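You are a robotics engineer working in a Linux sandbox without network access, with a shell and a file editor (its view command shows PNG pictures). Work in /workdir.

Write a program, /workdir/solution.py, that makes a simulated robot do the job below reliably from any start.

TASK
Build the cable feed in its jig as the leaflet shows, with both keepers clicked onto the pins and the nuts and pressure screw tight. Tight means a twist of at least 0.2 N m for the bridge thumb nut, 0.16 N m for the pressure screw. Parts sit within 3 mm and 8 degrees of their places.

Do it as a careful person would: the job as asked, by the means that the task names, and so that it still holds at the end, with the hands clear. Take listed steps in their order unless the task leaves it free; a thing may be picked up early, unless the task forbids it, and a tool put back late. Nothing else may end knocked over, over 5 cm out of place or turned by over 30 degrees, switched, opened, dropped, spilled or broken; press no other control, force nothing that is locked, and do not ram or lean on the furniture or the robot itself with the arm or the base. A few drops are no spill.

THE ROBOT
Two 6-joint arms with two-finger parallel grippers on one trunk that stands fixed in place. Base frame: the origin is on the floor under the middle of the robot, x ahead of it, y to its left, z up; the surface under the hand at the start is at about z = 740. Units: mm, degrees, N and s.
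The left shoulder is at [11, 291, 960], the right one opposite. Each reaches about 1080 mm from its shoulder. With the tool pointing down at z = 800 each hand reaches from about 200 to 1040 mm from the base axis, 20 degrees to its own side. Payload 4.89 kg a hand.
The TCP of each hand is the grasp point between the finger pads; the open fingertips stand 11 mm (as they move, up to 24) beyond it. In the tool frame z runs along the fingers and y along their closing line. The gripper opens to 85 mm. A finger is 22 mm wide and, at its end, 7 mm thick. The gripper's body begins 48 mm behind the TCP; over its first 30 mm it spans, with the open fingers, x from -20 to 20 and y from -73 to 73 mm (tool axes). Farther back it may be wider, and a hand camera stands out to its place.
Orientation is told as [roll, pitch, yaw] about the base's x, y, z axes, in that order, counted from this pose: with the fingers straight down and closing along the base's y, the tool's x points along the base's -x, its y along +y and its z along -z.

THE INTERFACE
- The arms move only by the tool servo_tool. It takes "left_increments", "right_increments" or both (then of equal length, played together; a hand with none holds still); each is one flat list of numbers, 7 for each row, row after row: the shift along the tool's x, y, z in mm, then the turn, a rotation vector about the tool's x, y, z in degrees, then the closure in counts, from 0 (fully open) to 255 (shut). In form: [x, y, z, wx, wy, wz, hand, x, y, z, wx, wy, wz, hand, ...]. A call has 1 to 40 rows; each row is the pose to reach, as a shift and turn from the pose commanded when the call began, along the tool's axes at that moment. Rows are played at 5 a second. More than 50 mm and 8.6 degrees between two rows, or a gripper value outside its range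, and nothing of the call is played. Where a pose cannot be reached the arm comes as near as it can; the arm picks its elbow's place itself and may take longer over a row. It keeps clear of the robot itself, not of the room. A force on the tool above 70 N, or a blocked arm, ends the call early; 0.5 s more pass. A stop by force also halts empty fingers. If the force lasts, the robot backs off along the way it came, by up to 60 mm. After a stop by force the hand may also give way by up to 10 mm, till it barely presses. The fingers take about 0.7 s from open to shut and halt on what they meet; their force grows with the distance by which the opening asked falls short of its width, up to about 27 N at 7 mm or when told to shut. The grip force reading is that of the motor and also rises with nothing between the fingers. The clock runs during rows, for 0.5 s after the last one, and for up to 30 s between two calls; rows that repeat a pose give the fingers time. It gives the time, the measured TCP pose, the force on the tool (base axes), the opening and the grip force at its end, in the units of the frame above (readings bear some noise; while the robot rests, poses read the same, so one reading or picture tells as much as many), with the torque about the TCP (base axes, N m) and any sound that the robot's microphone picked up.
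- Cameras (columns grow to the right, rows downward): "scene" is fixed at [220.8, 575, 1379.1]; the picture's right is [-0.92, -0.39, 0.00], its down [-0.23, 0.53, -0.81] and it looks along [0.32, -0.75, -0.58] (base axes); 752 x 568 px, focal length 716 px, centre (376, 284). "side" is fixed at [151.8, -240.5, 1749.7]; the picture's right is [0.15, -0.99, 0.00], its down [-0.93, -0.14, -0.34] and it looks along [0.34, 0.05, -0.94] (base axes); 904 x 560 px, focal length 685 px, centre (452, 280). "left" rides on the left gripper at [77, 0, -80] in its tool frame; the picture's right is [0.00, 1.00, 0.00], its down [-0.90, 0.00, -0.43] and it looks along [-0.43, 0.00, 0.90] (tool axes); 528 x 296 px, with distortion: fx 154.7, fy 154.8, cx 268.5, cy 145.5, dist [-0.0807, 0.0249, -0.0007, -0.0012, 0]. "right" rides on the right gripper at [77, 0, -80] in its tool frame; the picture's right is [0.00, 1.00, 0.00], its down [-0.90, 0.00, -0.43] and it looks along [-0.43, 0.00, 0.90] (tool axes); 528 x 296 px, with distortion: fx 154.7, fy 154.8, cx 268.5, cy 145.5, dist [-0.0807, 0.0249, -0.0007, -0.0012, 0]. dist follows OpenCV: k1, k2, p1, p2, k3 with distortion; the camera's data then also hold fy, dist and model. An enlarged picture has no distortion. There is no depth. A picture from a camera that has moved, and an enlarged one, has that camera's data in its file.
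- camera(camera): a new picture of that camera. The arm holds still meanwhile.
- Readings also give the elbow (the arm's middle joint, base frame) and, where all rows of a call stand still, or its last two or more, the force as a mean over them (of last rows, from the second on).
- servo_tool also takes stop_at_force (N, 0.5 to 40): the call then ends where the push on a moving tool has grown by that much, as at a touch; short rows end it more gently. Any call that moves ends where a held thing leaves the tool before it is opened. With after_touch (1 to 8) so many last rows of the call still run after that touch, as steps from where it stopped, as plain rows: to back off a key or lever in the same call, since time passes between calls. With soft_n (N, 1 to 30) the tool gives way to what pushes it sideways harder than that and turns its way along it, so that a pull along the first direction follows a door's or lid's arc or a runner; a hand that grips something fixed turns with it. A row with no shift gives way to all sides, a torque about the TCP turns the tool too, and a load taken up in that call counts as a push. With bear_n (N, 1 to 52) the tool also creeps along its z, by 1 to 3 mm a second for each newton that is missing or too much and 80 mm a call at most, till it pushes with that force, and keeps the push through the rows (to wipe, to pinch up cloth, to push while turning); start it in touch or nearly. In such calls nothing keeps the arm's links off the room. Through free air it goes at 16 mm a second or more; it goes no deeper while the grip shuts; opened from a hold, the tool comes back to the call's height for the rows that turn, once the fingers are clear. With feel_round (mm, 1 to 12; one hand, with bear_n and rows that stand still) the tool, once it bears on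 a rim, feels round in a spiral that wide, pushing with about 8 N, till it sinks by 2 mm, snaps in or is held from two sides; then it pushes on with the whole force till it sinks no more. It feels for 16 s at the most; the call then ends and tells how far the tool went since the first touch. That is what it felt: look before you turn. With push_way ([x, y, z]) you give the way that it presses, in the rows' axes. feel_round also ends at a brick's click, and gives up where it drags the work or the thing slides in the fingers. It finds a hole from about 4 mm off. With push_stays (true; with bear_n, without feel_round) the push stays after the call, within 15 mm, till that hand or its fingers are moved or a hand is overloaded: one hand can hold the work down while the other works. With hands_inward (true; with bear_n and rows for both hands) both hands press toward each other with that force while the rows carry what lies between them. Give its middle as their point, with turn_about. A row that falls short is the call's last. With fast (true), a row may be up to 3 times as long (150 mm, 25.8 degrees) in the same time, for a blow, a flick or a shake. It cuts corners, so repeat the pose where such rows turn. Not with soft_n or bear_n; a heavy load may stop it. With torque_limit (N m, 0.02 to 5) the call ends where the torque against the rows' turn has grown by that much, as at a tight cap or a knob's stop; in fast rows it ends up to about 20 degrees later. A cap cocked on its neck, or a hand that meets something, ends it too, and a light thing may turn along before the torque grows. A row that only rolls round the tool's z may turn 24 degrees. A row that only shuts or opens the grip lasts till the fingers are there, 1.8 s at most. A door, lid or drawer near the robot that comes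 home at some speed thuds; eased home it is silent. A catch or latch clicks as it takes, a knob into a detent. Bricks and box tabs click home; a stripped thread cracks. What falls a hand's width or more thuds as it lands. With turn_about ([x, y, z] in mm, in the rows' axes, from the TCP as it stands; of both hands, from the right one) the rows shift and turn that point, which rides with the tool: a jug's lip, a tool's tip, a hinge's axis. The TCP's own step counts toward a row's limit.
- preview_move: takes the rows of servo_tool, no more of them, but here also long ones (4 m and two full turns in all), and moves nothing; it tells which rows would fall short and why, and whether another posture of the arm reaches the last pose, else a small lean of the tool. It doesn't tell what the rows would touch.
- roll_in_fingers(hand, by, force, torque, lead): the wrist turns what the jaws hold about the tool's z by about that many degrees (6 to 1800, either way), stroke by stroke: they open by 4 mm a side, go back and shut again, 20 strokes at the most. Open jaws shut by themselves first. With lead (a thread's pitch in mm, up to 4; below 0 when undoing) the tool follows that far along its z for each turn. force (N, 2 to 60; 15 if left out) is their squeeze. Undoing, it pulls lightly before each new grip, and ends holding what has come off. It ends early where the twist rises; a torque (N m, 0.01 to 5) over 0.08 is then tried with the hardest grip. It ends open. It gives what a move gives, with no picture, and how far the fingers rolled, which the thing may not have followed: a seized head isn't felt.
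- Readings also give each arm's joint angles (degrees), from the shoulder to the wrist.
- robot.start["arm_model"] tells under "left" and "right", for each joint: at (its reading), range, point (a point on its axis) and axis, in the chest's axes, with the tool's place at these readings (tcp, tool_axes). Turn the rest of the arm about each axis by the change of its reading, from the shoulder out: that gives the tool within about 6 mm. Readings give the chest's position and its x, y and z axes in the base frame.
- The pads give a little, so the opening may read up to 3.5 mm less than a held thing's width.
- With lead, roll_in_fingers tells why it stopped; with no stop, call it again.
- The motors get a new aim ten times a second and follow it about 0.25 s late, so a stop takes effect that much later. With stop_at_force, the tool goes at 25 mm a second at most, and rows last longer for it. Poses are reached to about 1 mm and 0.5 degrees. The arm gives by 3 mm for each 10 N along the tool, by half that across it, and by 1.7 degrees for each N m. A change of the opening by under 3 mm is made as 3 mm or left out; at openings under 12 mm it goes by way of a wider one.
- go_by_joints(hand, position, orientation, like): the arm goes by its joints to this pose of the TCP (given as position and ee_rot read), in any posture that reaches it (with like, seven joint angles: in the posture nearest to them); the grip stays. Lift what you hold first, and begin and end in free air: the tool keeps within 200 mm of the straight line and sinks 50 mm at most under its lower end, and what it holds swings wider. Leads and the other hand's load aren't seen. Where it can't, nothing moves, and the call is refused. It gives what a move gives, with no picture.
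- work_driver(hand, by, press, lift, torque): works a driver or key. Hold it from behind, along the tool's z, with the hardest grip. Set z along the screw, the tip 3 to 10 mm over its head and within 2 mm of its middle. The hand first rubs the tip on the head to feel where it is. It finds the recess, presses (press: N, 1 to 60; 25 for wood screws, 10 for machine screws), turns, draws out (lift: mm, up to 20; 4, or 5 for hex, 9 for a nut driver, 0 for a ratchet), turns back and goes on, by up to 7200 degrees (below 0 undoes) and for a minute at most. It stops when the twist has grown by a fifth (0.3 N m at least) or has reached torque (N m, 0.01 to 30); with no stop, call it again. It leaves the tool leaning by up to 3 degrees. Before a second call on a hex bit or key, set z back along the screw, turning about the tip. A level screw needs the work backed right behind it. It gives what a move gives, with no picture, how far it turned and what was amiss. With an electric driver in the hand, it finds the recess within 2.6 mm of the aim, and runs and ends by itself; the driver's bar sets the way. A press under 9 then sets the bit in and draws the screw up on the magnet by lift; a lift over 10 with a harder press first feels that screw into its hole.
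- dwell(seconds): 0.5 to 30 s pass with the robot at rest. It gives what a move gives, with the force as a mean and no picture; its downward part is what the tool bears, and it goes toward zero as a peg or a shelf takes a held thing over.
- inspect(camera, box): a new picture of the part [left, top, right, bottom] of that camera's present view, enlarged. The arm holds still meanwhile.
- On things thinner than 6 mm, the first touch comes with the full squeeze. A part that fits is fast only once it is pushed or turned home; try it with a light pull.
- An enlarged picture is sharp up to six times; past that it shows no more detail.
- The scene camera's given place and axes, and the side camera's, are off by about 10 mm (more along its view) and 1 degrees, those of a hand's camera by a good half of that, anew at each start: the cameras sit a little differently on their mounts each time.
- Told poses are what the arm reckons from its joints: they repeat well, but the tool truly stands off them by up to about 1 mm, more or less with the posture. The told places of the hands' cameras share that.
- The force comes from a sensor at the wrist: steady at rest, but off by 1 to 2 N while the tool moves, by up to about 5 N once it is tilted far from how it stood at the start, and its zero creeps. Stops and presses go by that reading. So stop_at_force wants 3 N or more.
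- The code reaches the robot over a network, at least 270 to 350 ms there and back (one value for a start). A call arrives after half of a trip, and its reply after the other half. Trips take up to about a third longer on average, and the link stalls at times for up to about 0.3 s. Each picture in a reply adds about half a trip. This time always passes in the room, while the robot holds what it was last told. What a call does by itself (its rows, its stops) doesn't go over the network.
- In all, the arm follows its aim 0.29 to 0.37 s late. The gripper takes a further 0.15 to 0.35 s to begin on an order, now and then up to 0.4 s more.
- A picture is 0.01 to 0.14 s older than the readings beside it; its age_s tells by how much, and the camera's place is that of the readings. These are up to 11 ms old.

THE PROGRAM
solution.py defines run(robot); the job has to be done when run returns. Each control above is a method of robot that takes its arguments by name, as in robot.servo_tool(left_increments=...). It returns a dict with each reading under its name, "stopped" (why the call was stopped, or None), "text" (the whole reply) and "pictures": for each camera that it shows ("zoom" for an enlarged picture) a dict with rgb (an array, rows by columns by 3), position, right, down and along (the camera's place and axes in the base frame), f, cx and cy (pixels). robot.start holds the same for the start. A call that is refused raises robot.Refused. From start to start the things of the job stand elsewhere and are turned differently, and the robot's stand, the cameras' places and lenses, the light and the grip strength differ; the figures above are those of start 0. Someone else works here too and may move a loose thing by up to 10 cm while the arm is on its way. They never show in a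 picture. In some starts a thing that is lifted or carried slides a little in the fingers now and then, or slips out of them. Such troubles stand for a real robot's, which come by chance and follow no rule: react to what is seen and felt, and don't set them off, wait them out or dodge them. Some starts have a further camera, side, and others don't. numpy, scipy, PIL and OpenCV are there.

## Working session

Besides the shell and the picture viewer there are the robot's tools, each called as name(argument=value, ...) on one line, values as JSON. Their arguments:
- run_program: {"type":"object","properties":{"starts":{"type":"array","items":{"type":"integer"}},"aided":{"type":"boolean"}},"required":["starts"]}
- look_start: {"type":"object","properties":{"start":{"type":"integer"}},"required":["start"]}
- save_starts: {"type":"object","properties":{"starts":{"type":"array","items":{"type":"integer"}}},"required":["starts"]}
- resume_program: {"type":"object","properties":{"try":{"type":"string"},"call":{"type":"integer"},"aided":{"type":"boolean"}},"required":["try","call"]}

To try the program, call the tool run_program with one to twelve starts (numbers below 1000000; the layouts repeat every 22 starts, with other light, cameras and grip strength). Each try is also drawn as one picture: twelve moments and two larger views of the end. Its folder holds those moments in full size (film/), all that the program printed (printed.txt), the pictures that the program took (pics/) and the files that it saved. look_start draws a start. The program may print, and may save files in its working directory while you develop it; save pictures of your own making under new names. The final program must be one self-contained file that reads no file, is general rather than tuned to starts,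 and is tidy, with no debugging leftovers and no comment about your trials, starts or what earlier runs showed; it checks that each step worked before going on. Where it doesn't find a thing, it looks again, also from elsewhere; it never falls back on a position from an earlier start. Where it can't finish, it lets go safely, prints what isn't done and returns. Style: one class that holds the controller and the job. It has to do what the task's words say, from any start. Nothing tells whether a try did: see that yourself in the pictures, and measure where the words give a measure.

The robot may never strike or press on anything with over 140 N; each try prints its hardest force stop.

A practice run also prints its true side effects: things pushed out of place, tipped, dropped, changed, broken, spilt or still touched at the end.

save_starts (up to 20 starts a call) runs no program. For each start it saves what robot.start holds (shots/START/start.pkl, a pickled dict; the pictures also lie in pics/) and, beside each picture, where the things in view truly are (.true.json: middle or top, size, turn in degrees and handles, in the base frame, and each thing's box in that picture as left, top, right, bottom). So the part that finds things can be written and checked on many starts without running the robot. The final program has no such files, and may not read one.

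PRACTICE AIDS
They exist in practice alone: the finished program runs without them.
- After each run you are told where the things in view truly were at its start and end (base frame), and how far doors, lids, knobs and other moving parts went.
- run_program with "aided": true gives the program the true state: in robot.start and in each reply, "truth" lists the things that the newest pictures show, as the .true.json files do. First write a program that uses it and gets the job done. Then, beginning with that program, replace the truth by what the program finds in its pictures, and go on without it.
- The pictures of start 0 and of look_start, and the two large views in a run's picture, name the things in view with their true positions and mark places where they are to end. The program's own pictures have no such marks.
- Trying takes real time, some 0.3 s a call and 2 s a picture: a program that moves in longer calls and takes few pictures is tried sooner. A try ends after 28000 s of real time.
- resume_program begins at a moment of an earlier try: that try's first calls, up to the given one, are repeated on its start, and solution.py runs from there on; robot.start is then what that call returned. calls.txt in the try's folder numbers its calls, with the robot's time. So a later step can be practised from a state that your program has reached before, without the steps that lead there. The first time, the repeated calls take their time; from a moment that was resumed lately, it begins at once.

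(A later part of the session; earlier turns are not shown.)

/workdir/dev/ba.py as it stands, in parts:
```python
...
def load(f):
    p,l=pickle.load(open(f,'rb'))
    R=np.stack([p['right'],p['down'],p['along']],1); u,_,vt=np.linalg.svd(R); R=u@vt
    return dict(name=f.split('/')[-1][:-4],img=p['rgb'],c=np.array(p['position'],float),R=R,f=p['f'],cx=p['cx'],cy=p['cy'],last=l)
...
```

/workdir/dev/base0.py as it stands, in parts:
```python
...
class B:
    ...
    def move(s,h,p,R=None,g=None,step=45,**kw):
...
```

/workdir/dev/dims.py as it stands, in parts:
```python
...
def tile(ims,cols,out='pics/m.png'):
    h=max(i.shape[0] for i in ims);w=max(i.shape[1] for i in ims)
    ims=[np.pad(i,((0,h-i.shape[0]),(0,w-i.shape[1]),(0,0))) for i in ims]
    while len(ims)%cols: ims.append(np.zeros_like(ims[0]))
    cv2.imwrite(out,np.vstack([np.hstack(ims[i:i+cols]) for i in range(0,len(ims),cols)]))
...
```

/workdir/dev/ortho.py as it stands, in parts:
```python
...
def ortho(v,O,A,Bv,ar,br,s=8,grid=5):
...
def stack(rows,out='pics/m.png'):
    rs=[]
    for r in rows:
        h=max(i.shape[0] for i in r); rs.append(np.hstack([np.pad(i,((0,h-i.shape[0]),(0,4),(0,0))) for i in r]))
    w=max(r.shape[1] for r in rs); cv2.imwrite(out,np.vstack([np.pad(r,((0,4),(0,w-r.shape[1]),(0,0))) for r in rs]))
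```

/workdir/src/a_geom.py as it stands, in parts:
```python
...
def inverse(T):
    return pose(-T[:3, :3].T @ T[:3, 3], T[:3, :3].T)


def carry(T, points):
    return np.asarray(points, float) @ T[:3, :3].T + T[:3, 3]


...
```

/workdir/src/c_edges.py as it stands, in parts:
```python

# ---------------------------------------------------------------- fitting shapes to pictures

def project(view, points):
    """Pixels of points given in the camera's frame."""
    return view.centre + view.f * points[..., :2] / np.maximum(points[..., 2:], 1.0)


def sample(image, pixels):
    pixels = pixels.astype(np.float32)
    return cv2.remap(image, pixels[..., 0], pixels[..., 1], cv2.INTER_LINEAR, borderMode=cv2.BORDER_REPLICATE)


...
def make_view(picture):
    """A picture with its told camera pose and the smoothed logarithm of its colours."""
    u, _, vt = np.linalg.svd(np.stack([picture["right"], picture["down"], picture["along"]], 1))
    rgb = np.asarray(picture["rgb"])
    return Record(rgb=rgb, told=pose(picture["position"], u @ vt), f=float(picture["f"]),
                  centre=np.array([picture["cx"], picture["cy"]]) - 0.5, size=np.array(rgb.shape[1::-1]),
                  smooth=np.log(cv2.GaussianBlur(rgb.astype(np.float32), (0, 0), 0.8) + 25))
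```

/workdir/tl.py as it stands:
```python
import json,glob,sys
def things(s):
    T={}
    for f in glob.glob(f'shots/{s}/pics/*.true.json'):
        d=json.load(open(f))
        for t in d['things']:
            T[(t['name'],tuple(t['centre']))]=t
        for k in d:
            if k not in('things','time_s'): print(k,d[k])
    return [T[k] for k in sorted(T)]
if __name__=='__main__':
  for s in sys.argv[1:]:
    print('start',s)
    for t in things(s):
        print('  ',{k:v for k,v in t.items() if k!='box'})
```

View /workdir/pics/m.png

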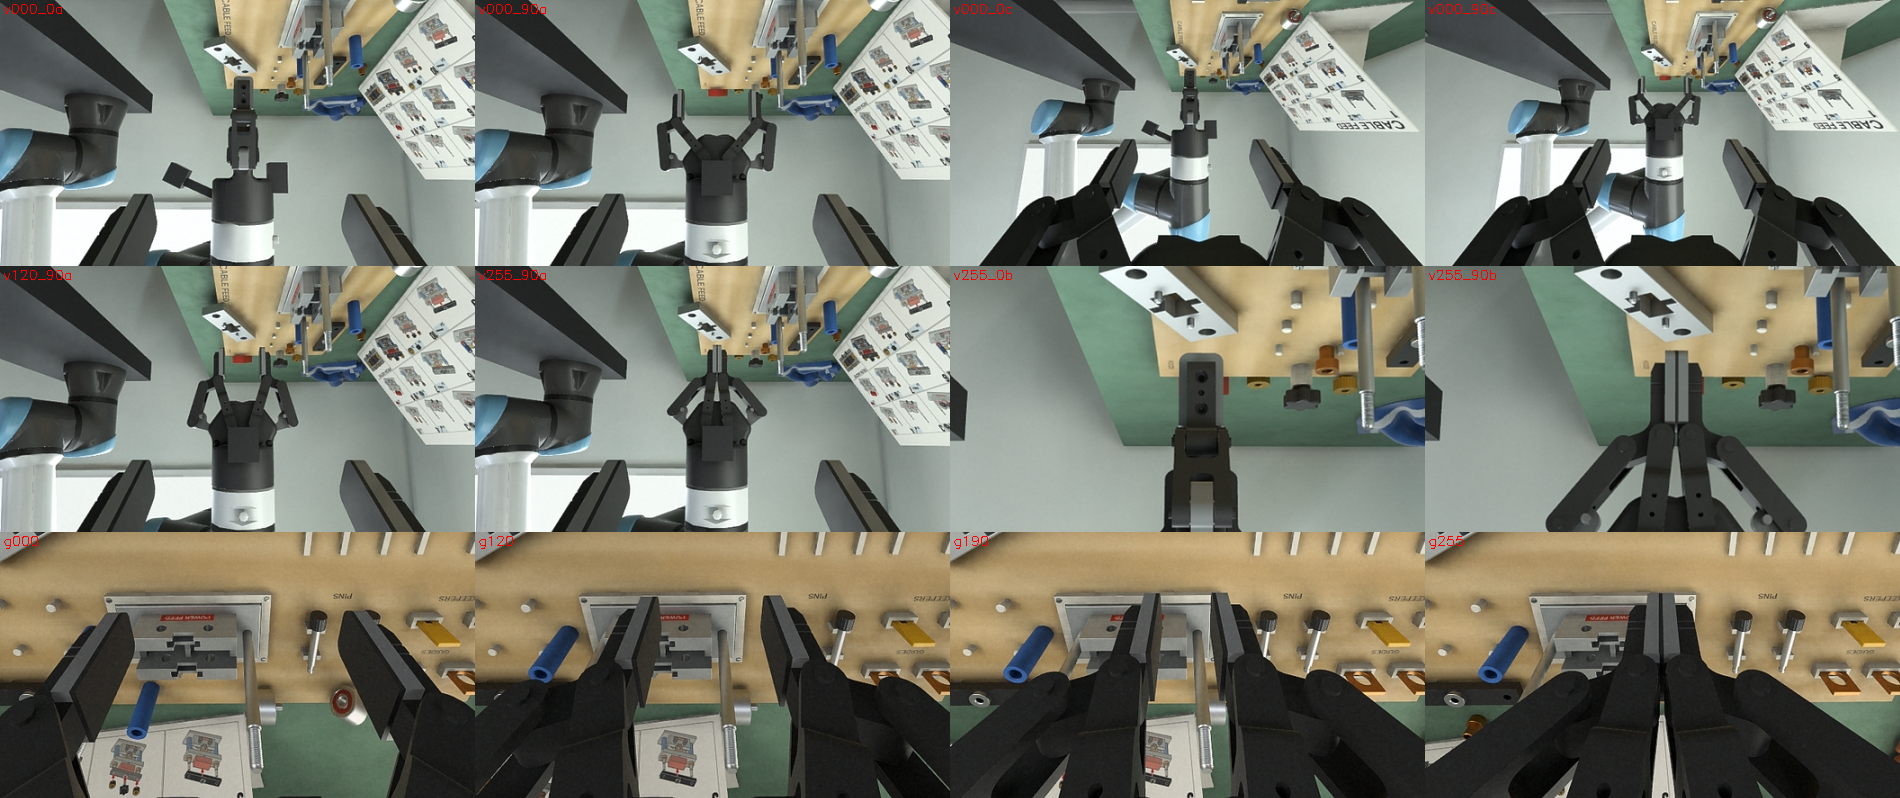

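```bash
cd /workdir; head -64 runs/008_start0/printed.txt | cut -c1-48 | paste - - - | column -t -s$'\t' | sed 's/  */ /g'; cat > dev/t1.py <<'E'
import sys; sys.path.insert(0,'dev')
from ortho import *
X,Y,Z=np.eye(3)
def o(n,ar,br,s):
    v=load(f'runs/007_start0/{n}.pkl'); v['cx']-=.5;v['cy']-=.5
    v['c']=v['c']+v['R']@D
    return ortho(v,v['last']['right_position'],X,Z,ar,br,s,10)
D=np.zeros(3)
stack([[o('v000_0a',(-105,65),(-30,170),3),o('v000_90a',(-80,80),(-30,170),3),o('v120_90a',(-75,75),(-30,170),3),o('v255_90a',(-70,70),(-30,170),3)],
[o('v255_0b',(-30,30),(-35,60),5),o('v255_90b',(-65,65),(-35,60),5),o('v120_90b',(-75,75),(-35,60),5)],
[o('screw3',(-35,35),(-50,10),6),o('screw2',(-25,25),(-50,10),6),o('nut3',(-30,30),(-35,10),6),o('hood2',(-40,40),(-45,10),6)]])
E
python3 dev/t1.py
```

```text
bash: column: command not found
```

View /workdir/pics/m.png

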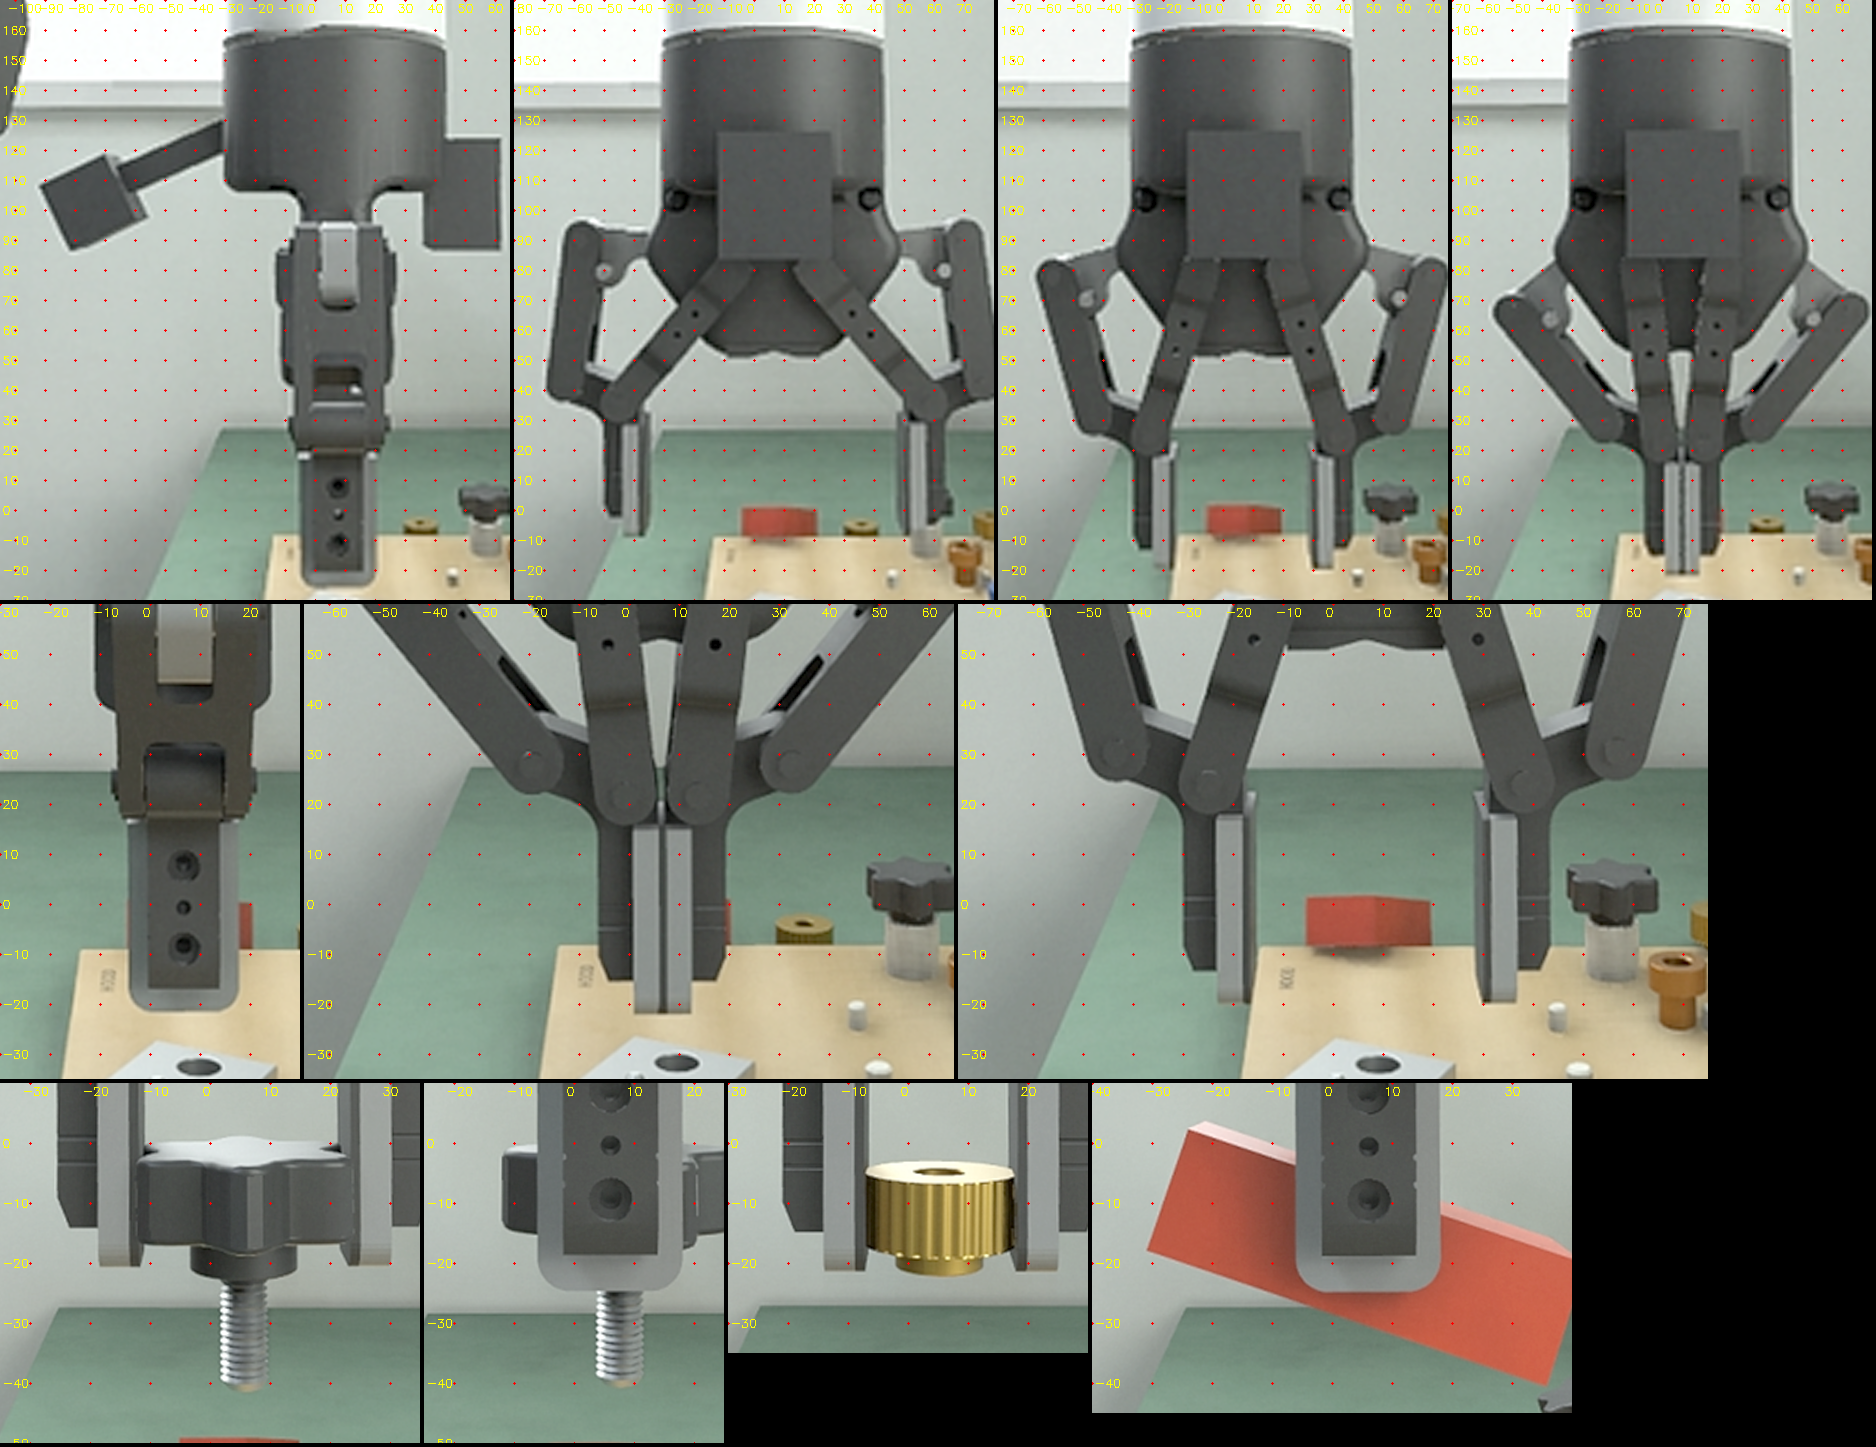

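```bash
cd /workdir; head -66 runs/008_start0/printed.txt | sed 's/\] \[[0-9][0-9]*\.[0-9],.*/]/; s/  */ /g' | paste - - -
```

```text
first [-0.5 0. 0.2] [-0.2 0. -0.1]	dwell [-0.5 0. 0.3] [-0. -0.1 -0.2]	dwell [-0.5 0. 0.3] [-0. -0.1 -0.2]
dwell [-0.5 0. 0.3] [-0. -0.1 -0.2]	away30 [-0.3 -0.1 0. ] [-0. -0.2 -0.2]	back30 [-0.7 -1. -0.4] [-0.1 -0.1 -0.2]
dwell [-0.7 -1. -0.2] [-0. -0.1 -0.2]	away30 [-0.3 0.1 -0.3] [ 0.1 -0.1 -0.2]	back30 [-0.4 -0.1 0. ] [-0.1 -0.1 -0.2]
dwell [-0.4 -0.1 0. ] [-0. -0.1 -0.2]	away30 [-0.6 0. -0.5] [-0.1 -0.1 -0.2]	back30 [-0.2 -0.2 -0.5] [-0. -0.2 -0.2]
dwell [-0.1 0. -0.4] [-0. -0.1 -0.2]	away30 [-0.8 -0.1 -0.2] [-0. -0.2 -0.2]	back30 [-0.2 -0.3 -0.4] [-0.1 0. -0.1]
dwell [-0.3 -0.3 -0.4] [-0. -0.1 -0.2]	away30 [-0.3 -0.4 -0.1] [-0. -0.2 -0.2]	back30 [-0.5 -0.4 -0.6] [ 0. 0. -0.2]
dwell [-0.4 -0.1 0.1] [-0. -0.1 -0.2]	away30 [-0.1 0. -0.1] [ 0.1 -0.2 -0.2]	back30 [-0.5 0.3 -0.5] [-0.1 0. -0.2]
dwell [-0.5 0.4 -0.2] [-0. -0.1 -0.2]	away5 [-0.5 -0.5 0.3] [-0. -0.1 -0.2]	back5 [-0.2 -0.2 -0.4] [-0. -0.1 -0.2]
dwell [-0.3 -0.1 -0.3] [-0. -0.1 -0.2]	away5 [-0.3 -0.3 -0.5] [-0. -0.1 -0.2]	back5 [-0.2 -0.1 -0.4] [-0. -0.1 -0.2]
dwell [-0.2 -0.1 -0.4] [-0. -0.1 -0.2]	away5 [-0.3 0.2 -0. ] [-0. -0.1 -0.2]	back5 [-0.7 0. -0.4] [-0. -0.1 -0.2]
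dwell [-0.7 0. -0.4] [-0. -0.1 -0.2]	away5 [ 0.2 -0.4 -0. ] [-0. -0.1 -0.2]	back5 [-0.7 0.3 0.1] [-0. -0.1 -0.2]
dwell [-0.6 0.3 0.2] [-0. -0.1 -0.2]	away5 [ 0.2 -0.4 0.1] [-0. -0.1 -0.2]	back5 [-0.4 0.3 -0.7] [-0. -0.1 -0.2]
dwell [-0.2 0.3 -0.5] [-0. -0.1 -0.2]	away5 [-0.2 -0.5 0.2] [-0. -0.1 -0.2]	back5 [-0.4 0.2 -0.4] [-0. -0.1 -0.2]
dwell [-0.3 0.2 -0.4] [-0. -0.1 -0.2]	away2 [-0. -0.1 0.1] [-0. -0.1 -0.2]	back2 [-0.3 0. -0.1] [-0. -0.1 -0.2]
dwell [-0.3 0. -0.1] [-0. -0.1 -0.2]	away2 [-0.1 0.2 -0.5] [-0. -0.1 -0.2]	back2 [-0.3 -0.3 0. ] [-0. -0.1 -0.2]
dwell [-0.3 -0.3 0. ] [-0. -0.1 -0.2]	away2 [-0.1 -0.5 -0.5] [-0. -0.1 -0.2]	back2 [-0.2 -0.2 -0.1] [-0. -0.1 -0.2]
dwell [-0.2 -0.2 -0.1] [-0. -0.1 -0.2]	away2 [-0.7 0.1 0. ] [-0. -0.1 -0.2]	back2 [-0.2 -0.3 0. ] [-0. -0.1 -0.2]
dwell [-0.2 -0.3 -0.1] [-0. -0.1 -0.2]	away2 [-0.1 -0.6 -0.4] [-0. -0.1 -0.2]	back2 [-0.1 -0.2 -0.4] [-0. -0.1 -0.2]
dwell [-0.1 -0.2 -0.4] [-0. -0.1 -0.2]	away2 [ 0.1 0.2 -0.1] [-0. -0.1 -0.2]	back2 [-0.3 -0.4 -0.2] [-0. -0.1 -0.2]
dwell [-0.4 -0.4 -0.2] [-0. -0.1 -0.2]	rampx [-0.4 -0.4 -0.2] [-0. -0.1 -0.2]	rampx [-0.5 -0.4 -0.2] [-0. -0.1 -0.2]
rampx [-0.7 -0.4 -0.2] [-0. -0.1 -0.2]	rampx [-0.9 -0.4 -0.2] [-0. -0.1 -0.2]	rampx [-0.1 0. -0.3] [-0. -0.1 -0.2]
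rampx [-0.2 -0.1 -0.2] [-0. -0.1 -0.2]	rampx [-0.4 -0.1 -0.2] [-0. -0.1 -0.2]	rampx [-0.5 -0.1 -0.2] [-0. -0.1 -0.2]
```

```bash
cd /workdir
cat > dev/t1.py <<'E'
import sys; sys.path.insert(0,'dev'); sys.path.insert(0,'.')
from dims import *
from tl import things
rows=[];ims=[]
for s in range(24):
    d=pickle.load(open(f'shots/{s}/start.pkl','rb')); b=[t for t in things(s) if t['name']=='feed bridge'][0]['centre']; O=np.array([b[0]-85,b[1]+185,756.6])
    out=[]
    for h in('left','right'):
        p=d['pictures'][h]; v=make_view(p); v.centre+=.5
        def col(P):
            q=carry(inverse(v.told),P+O); n=q[:,:2]/q[:,2:]; r=(n**2).sum(1,keepdims=True); uv=v.centre+v.f*n*(1+p['dist'][0]*r+p['dist'][1]*r*r)
            ok=(uv>0).all(1)&(uv[:,0]<527)&(uv[:,1]<170); c=v.rgb[uv[ok,1].astype(int),uv[ok,0].astype(int)].astype(float); m=np.median(c,0) if len(c) else np.ones(3); return f'{np.log(m[0]/m[1]):5.2f} {np.log(m[2]/m[1]):5.2f} {m[1]:3.0f}'
        g=np.mgrid[-130:100:10,-310:310:10].reshape(2,-1).T
        g2=np.r_[np.mgrid[-200:150:10,345:420:10].reshape(2,-1).T,np.mgrid[-200:150:10,-440:-345:10].reshape(2,-1).T]
        out.append(col(np.c_[g,np.zeros(len(g))])+' mat '+col(np.c_[g2,np.full(len(g2),-17)]))
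    if s%2==0: print(s,d['left_position'],d['right_position'],round(v.f),' | '.join(out))
    v=make_view(d['pictures']['side'])
    if s in(0,1,2,3,9,12,14,15,16,18,19,21):
        yy,xx=np.meshgrid(np.arange(520,-620,-2.5),np.arange(400,-300,-2.5)); P=np.stack([xx,yy,np.full_like(xx,-10)],-1)+O
        im=sample(v.rgb,project(v,(P-v.told[:3,3])@v.told[:3,:3]))[:,:,::-1].copy()
        for x in range(-300,401,100):
            for y in range(-600,501,100): cv2.circle(im,(int((520-y)/2.5),int((400-x)/2.5)),2,(0,0,255),-1)
        cv2.putText(im,str(s),(5,20),0,.7,(0,0,255),2); ims.append(im)
tile(ims,4)
E
python3 dev/t1.py
```

```text
0 [553.2, 90.1, 1073.6] [533.2, -454.9, 1085.8] 155  0.09 -0.32 171 mat -0.23 -0.18 131 |  0.14 -0.35 137 mat -0.22 -0.20 106
2 [618.6, 147.4, 1010.8] [606.7, -513.6, 1114.3] 155  0.13 -0.33 206 mat -0.20 -0.21 174 |  0.08 -0.29 150 mat -0.25 -0.20 122
4 [599.2, 56.7, 1028.4] [585.5, -528.5, 1017.1] 155  0.13 -0.32 139 mat -0.21 -0.15 102 |  0.14 -0.31 154 mat -0.22 -0.18 117
6 [556.9, 65.7, 1089.1] [649.7, -478.0, 1076.9] 155  0.11 -0.29 166 mat -0.24 -0.17 131 |  0.08 -0.27 133 mat -0.30 -0.14 105
8 [547.6, 119.6, 1044.2] [518.2, -333.9, 1075.8] 155  0.14 -0.34 142 mat -0.14 -0.21 117 |  0.13 -0.33 138 mat -0.23 -0.19 109
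10 [655.5, 414.5, 1071.7] [644.4, -259.0, 1054.2] 155  0.17 -0.36 141 mat -0.19 -0.23 126 |  0.13 -0.30 153 mat -0.24 -0.19 116
12 [527.3, 189.9, 1056.0] [564.1, -242.6, 1052.1] 155  0.05 -0.26 188 mat -0.25 -0.15 162 |  0.08 -0.26 172 mat -0.25 -0.16 139
14 [536.6, 256.2, 1048.9] [719.3, -358.4, 1008.4] 155  0.14 -0.31 174 mat -0.17 -0.18 151 |  0.14 -0.30 207 mat -0.21 -0.19 156
16 [545.1, 261.7, 1040.8] [678.3, -362.8, 1065.1] 155  0.07 -0.27 168 mat -0.22 -0.16 139 |  0.11 -0.33 134 mat -0.23 -0.18 101
18 [526.6, 193.0, 1086.5] [512.0, -307.9, 1114.8] 155  0.16 -0.36 139 mat -0.18 -0.23 111 |  0.14 -0.37 154 mat -0.18 -0.25 123
20 [533.2, 173.5, 1109.9] [578.2, -399.2, 1048.7] 155  0.14 -0.29 145 mat -0.10 -0.18 114 |  0.08 -0.28 128 mat -0.28 -0.16  94
22 [558.5, 51.4, 1078.9] [501.1, -401.9, 1111.3] 155  0.11 -0.30 170 mat -0.20 -0.18 135 |  0.08 -0.28 144 mat -0.28 -0.15 113
```

View /workdir/pics/m.png

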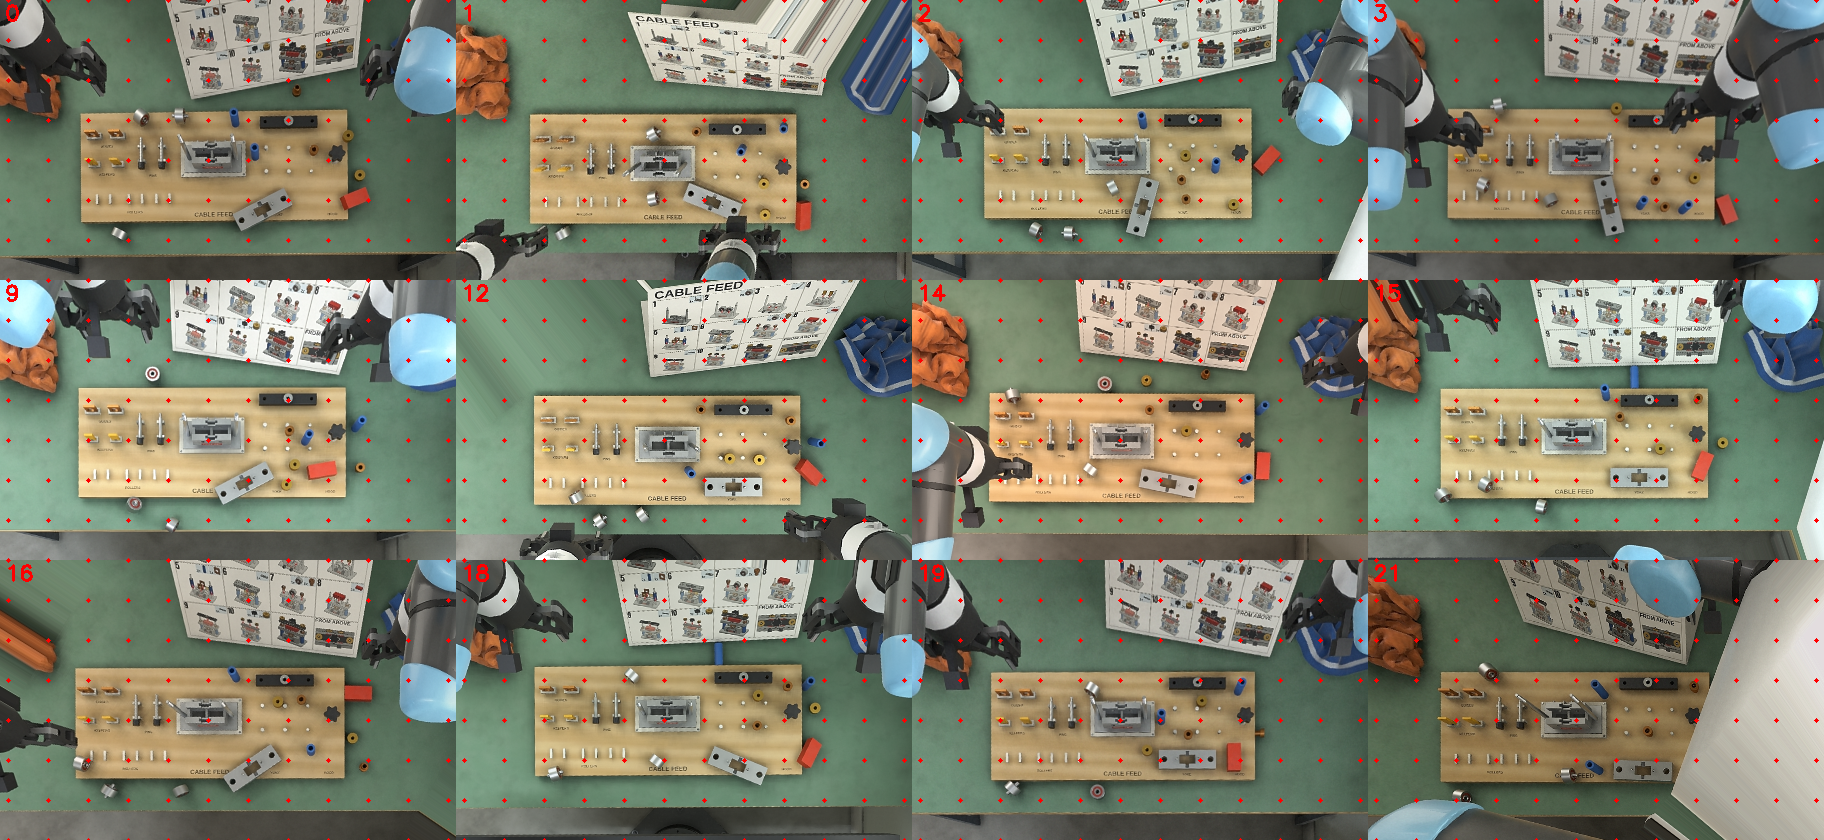

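```bash
cd /workdir && ls -la . src dev && cat src/a_geom.py
```

```text
.:
total 56
drwxr-xr-x  8 agent agent  4096 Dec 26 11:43 .
drwxr-xr-x 22 root  root   4096 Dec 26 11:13 ..
drwxr-xr-x  2 agent agent  4096 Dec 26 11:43 dev
-rw-r--r--  1 agent agent   707 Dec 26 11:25 mont.py
drwxr-xr-x  2 agent agent  4096 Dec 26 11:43 pics
drwxr-xr-x  8 agent agent  4096 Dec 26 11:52 runs
drwxr-xr-x 26 agent agent  4096 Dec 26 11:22 shots
-rw-r--r--  1 agent agent 10421 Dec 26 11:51 solution.py
drwxr-xr-x  2 agent agent  4096 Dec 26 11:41 src
drwxr-xr-x  3 agent agent  4096 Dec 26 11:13 start0
-rw-r--r--  1 agent agent   476 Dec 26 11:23 tl.py

dev:
total 38684
drwxr-xr-x 2 agent agent     4096 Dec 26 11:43 .
drwxr-xr-x 8 agent agent     4096 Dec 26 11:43 ..
-rw-r--r-- 1 agent agent     3420 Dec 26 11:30 ba.py
-rw-r--r-- 1 agent agent     2093 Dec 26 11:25 base0.py
-rw-r--r-- 1 agent agent     6017 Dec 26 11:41 dims.py
-rw-r--r-- 1 agent agent     4352 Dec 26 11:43 dims2.py
-rw-r--r-- 1 agent agent 21193605 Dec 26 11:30 j0.pkl
-rw-r--r-- 1 agent agent     1247 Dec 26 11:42 jigfit.pkl
-rw-r--r-- 1 agent agent 18367496 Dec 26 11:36 k0.pkl
-rw-r--r-- 1 agent agent     1206 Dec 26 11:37 ortho.py
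-rw-r--r-- 1 agent agent     1683 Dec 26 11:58 t1.py

src:
total 24
drwxr-xr-x 2 agent agent 4096 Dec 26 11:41 .
drwxr-xr-x 8 agent agent 4096 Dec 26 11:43 ..
-rw-r--r-- 1 agent agent 6990 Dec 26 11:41 a_geom.py
-rw-r--r-- 1 agent agent 5452 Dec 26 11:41 c_edges.py
import itertools
from types import SimpleNamespace as Record

import cv2
import numpy as np
from scipy.spatial.transform import Rotation

X, Y, Z = np.eye(3)


# ---------------------------------------------------------------- rigid motions (mm, degrees)

def unit(v):
    v = np.asarray(v, float)
    return v / np.maximum(np.linalg.norm(v, axis=-1, keepdims=True), 1e-9)


def turn(vector):
    """Rotation matrix of a rotation vector."""
    return cv2.Rodrigues(np.radians(np.asarray(vector, float)))[0]


def turn_of(R):
    """Rotation vector of a rotation matrix."""
    return Rotation.from_matrix(R[:3, :3]).as_rotvec(degrees=True)


def pose(p=(0, 0, 0), R=None):
    T = np.eye(4)
    T[:3, 3] = p
    if R is not None:
        T[:3, :3] = R
    return T


def spin(vector):
    return pose(R=turn(vector))


def nudge(x):
    """Pose of six numbers: a shift and a rotation vector."""
    return pose(x[:3], turn(x[3:6]))


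def inverse(T):
    return pose(-T[:3, :3].T @ T[:3, 3], T[:3, :3].T)


def carry(T, points):
    return np.asarray(points, float) @ T[:3, :3].T + T[:3, 3]


def shifted(T, by):
    return pose(T[:3, 3] + by, T[:3, :3])


def angle(a, b):
    return float(np.degrees(np.arccos(np.clip(unit(a) @ unit(b), -1, 1))))


def swing(a, b):
    """The smallest rotation that takes direction a to direction b."""
    axis = np.cross(unit(a), unit(b))
    if np.linalg.norm(axis) < 1e-6:
        axis = np.cross(a, X if abs(unit(a)[0]) < 0.8 else Y)
    return turn(unit(axis) * angle(a, b))


def gap(A, B):
    """Distance and angle between two poses."""
    return np.linalg.norm(A[:3, 3] - B[:3, 3]), np.linalg.norm(turn_of(A[:3, :3].T @ B[:3, :3]))


# ---------------------------------------------------------------- shapes: solids and their edges

def line(*corners):
    return [("line", np.array(a, float), np.array(b, float)) for a, b in zip(corners, corners[1:])]


def loop(*corners):
    return line(*corners, corners[0])


def oblong(x0, x1, y0, y1, z):
    return loop((x0, y0, z), (x1, y0, z), (x1, y1, z), (x0, y1, z))


def ring(radius, centre, axis=2):
    return [("ring", radius, np.array(centre, float), axis)]


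def bulk(x0, x1, y0, y1, z0, z1):
    """A solid box that shows no edges of its own."""
    return [("box", np.minimum((x0, y0, z0), (x1, y1, z1)), np.maximum((x0, y0, z0), (x1, y1, z1)))]


def block(x0, x1, y0, y1, z0, z1):
    uprights = [line((x, y, z0), (x, y, z1))[0] for x in (x0, x1) for y in (y0, y1)]
    return bulk(x0, x1, y0, y1, z0, z1) + oblong(x0, x1, y0, y1, z0) + oblong(x0, x1, y0, y1, z1) + uprights


def rod(radius, start, end, at=(0, 0, 0), axis=2, rims=(True, True)):
    at, along = np.array(at, float), np.eye(3)[axis]
    items = [("rod", radius, at + along * (start + end) / 2, axis, abs(end - start) / 2)]
    for height, shown in zip((start, end), rims):
        if shown:
            items += ring(radius, at + along * height, axis)
    return items


def shape(items, step=1.5):
    """Collects items into solids and into points, with directions, along the edges."""
    points, ways = [np.zeros((0, 3))], [np.zeros((0, 3))]
    for kind, *data in items:
        if kind == "line":
            a, b = data
            n = max(1, int(np.linalg.norm(b - a) / step + 0.37))
            points.append(a + np.outer((np.arange(n) + 0.5) / n, b - a))
            ways.append(np.tile(unit(b - a), (n, 1)))
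        elif kind == "ring":
            radius, centre, axis = data
            t = np.linspace(0, 2 * np.pi, max(16, int(2 * np.pi * radius / step)), endpoint=False)[:, None]
            u, v = np.eye(3)[(axis + 1) % 3], np.eye(3)[(axis + 2) % 3]
            points.append(centre + radius * (np.cos(t) * u + np.sin(t) * v))
            ways.append(np.cos(t) * v - np.sin(t) * u)
    boxes = [item[1:] for item in items if item[0] == "box"]
    return Record(points=np.vstack(points), ways=np.vstack(ways), step=step,
                  low=np.array([b[0] for b in boxes], float).reshape(-1, 3),
                  high=np.array([b[1] for b in boxes], float).reshape(-1, 3),
                  rods=[item[1:] for item in items if item[0] == "rod"])


def entry(body, origins, rays, margin):
    """How far along each ray (in its own lengths) the body, grown by the margin, is first met."""
    origins, rays = np.broadcast_arrays(origins, np.where(np.abs(rays) < 1e-9, 1e-9, rays))
    first = np.full(len(rays), np.inf)
    if len(body.low):
        a = (body.low - margin - origins[:, None]) / rays[:, None]
        b = (body.high + margin - origins[:, None]) / rays[:, None]
        near, far = np.minimum(a, b).max(2), np.maximum(a, b).min(2)
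        first = np.where((near < far) & (far > 0), near, np.inf).min(1)
    for radius, centre, axis, half in body.rods:
        o, (i, j) = origins - centre, ((axis + 1) % 3, (axis + 2) % 3)
        a = rays[:, i] ** 2 + rays[:, j] ** 2
        b = o[:, i] * rays[:, i] + o[:, j] * rays[:, j]
        square = b * b - a * (o[:, i] ** 2 + o[:, j] ** 2 - (radius + margin) ** 2)
        root = np.sqrt(np.maximum(square, 0))
        ends = (np.array([[-1], [1]]) * (half + margin) - o[:, axis]) / rays[:, axis]
        near, far = np.maximum((-b - root) / a, ends.min(0)), np.minimum((root - b) / a, ends.max(0))
        first = np.minimum(first, np.where((square > 0) & (near < far) & (far > 0), near, np.inf))
    return first


def distance(body, points):
    """Distance of each point from the body, below zero inside it."""
    result = np.full(len(points), np.inf)
    if len(body.low):
        d = np.maximum(body.low - points[:, None], points[:, None] - body.high)
        result = (np.linalg.norm(np.maximum(d, 0), axis=2) + np.minimum(d.max(2), 0)).min(1)
    for radius, centre, axis, half in body.rods:
        o = points - centre
        a, b = np.hypot(o[:, (axis + 1) % 3], o[:, (axis + 2) % 3]) - radius, np.abs(o[:, axis]) - half
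        result = np.minimum(result, np.hypot(np.maximum(a, 0), np.maximum(b, 0)) + np.minimum(np.maximum(a, b), 0))
    return result


def contour(body, eye):
    """The body's edges and the sides of its rods as they lie for an eye in the body's frame."""
    points, ways = [body.points], [body.ways]
    for radius, centre, axis, half in body.rods:
        along = np.eye(3)[axis]
        across = (eye - centre) * (1 - along)
        away = np.linalg.norm(across)
        if away > 1.3 * radius:
            n = max(1, int(2 * half / body.step + 0.37))
            heights = np.outer(((np.arange(n) + 0.5) / n * 2 - 1) * half, along)
            u, share = across / away, radius / away
            v = np.cross(along, u) * np.sqrt(1 - share ** 2)
            points += [centre + heights + radius * (share * u + side * v) for side in (-1, 1)]
            ways.append(np.tile(along, (2 * n, 1)))
    return np.vstack(points), np.vstack(ways)


def open_to(body, points, eye, margin=-0.12):
    """Which points the body does not hide from the eye."""
    return entry(body, points, eye - points, margin) > 1
```

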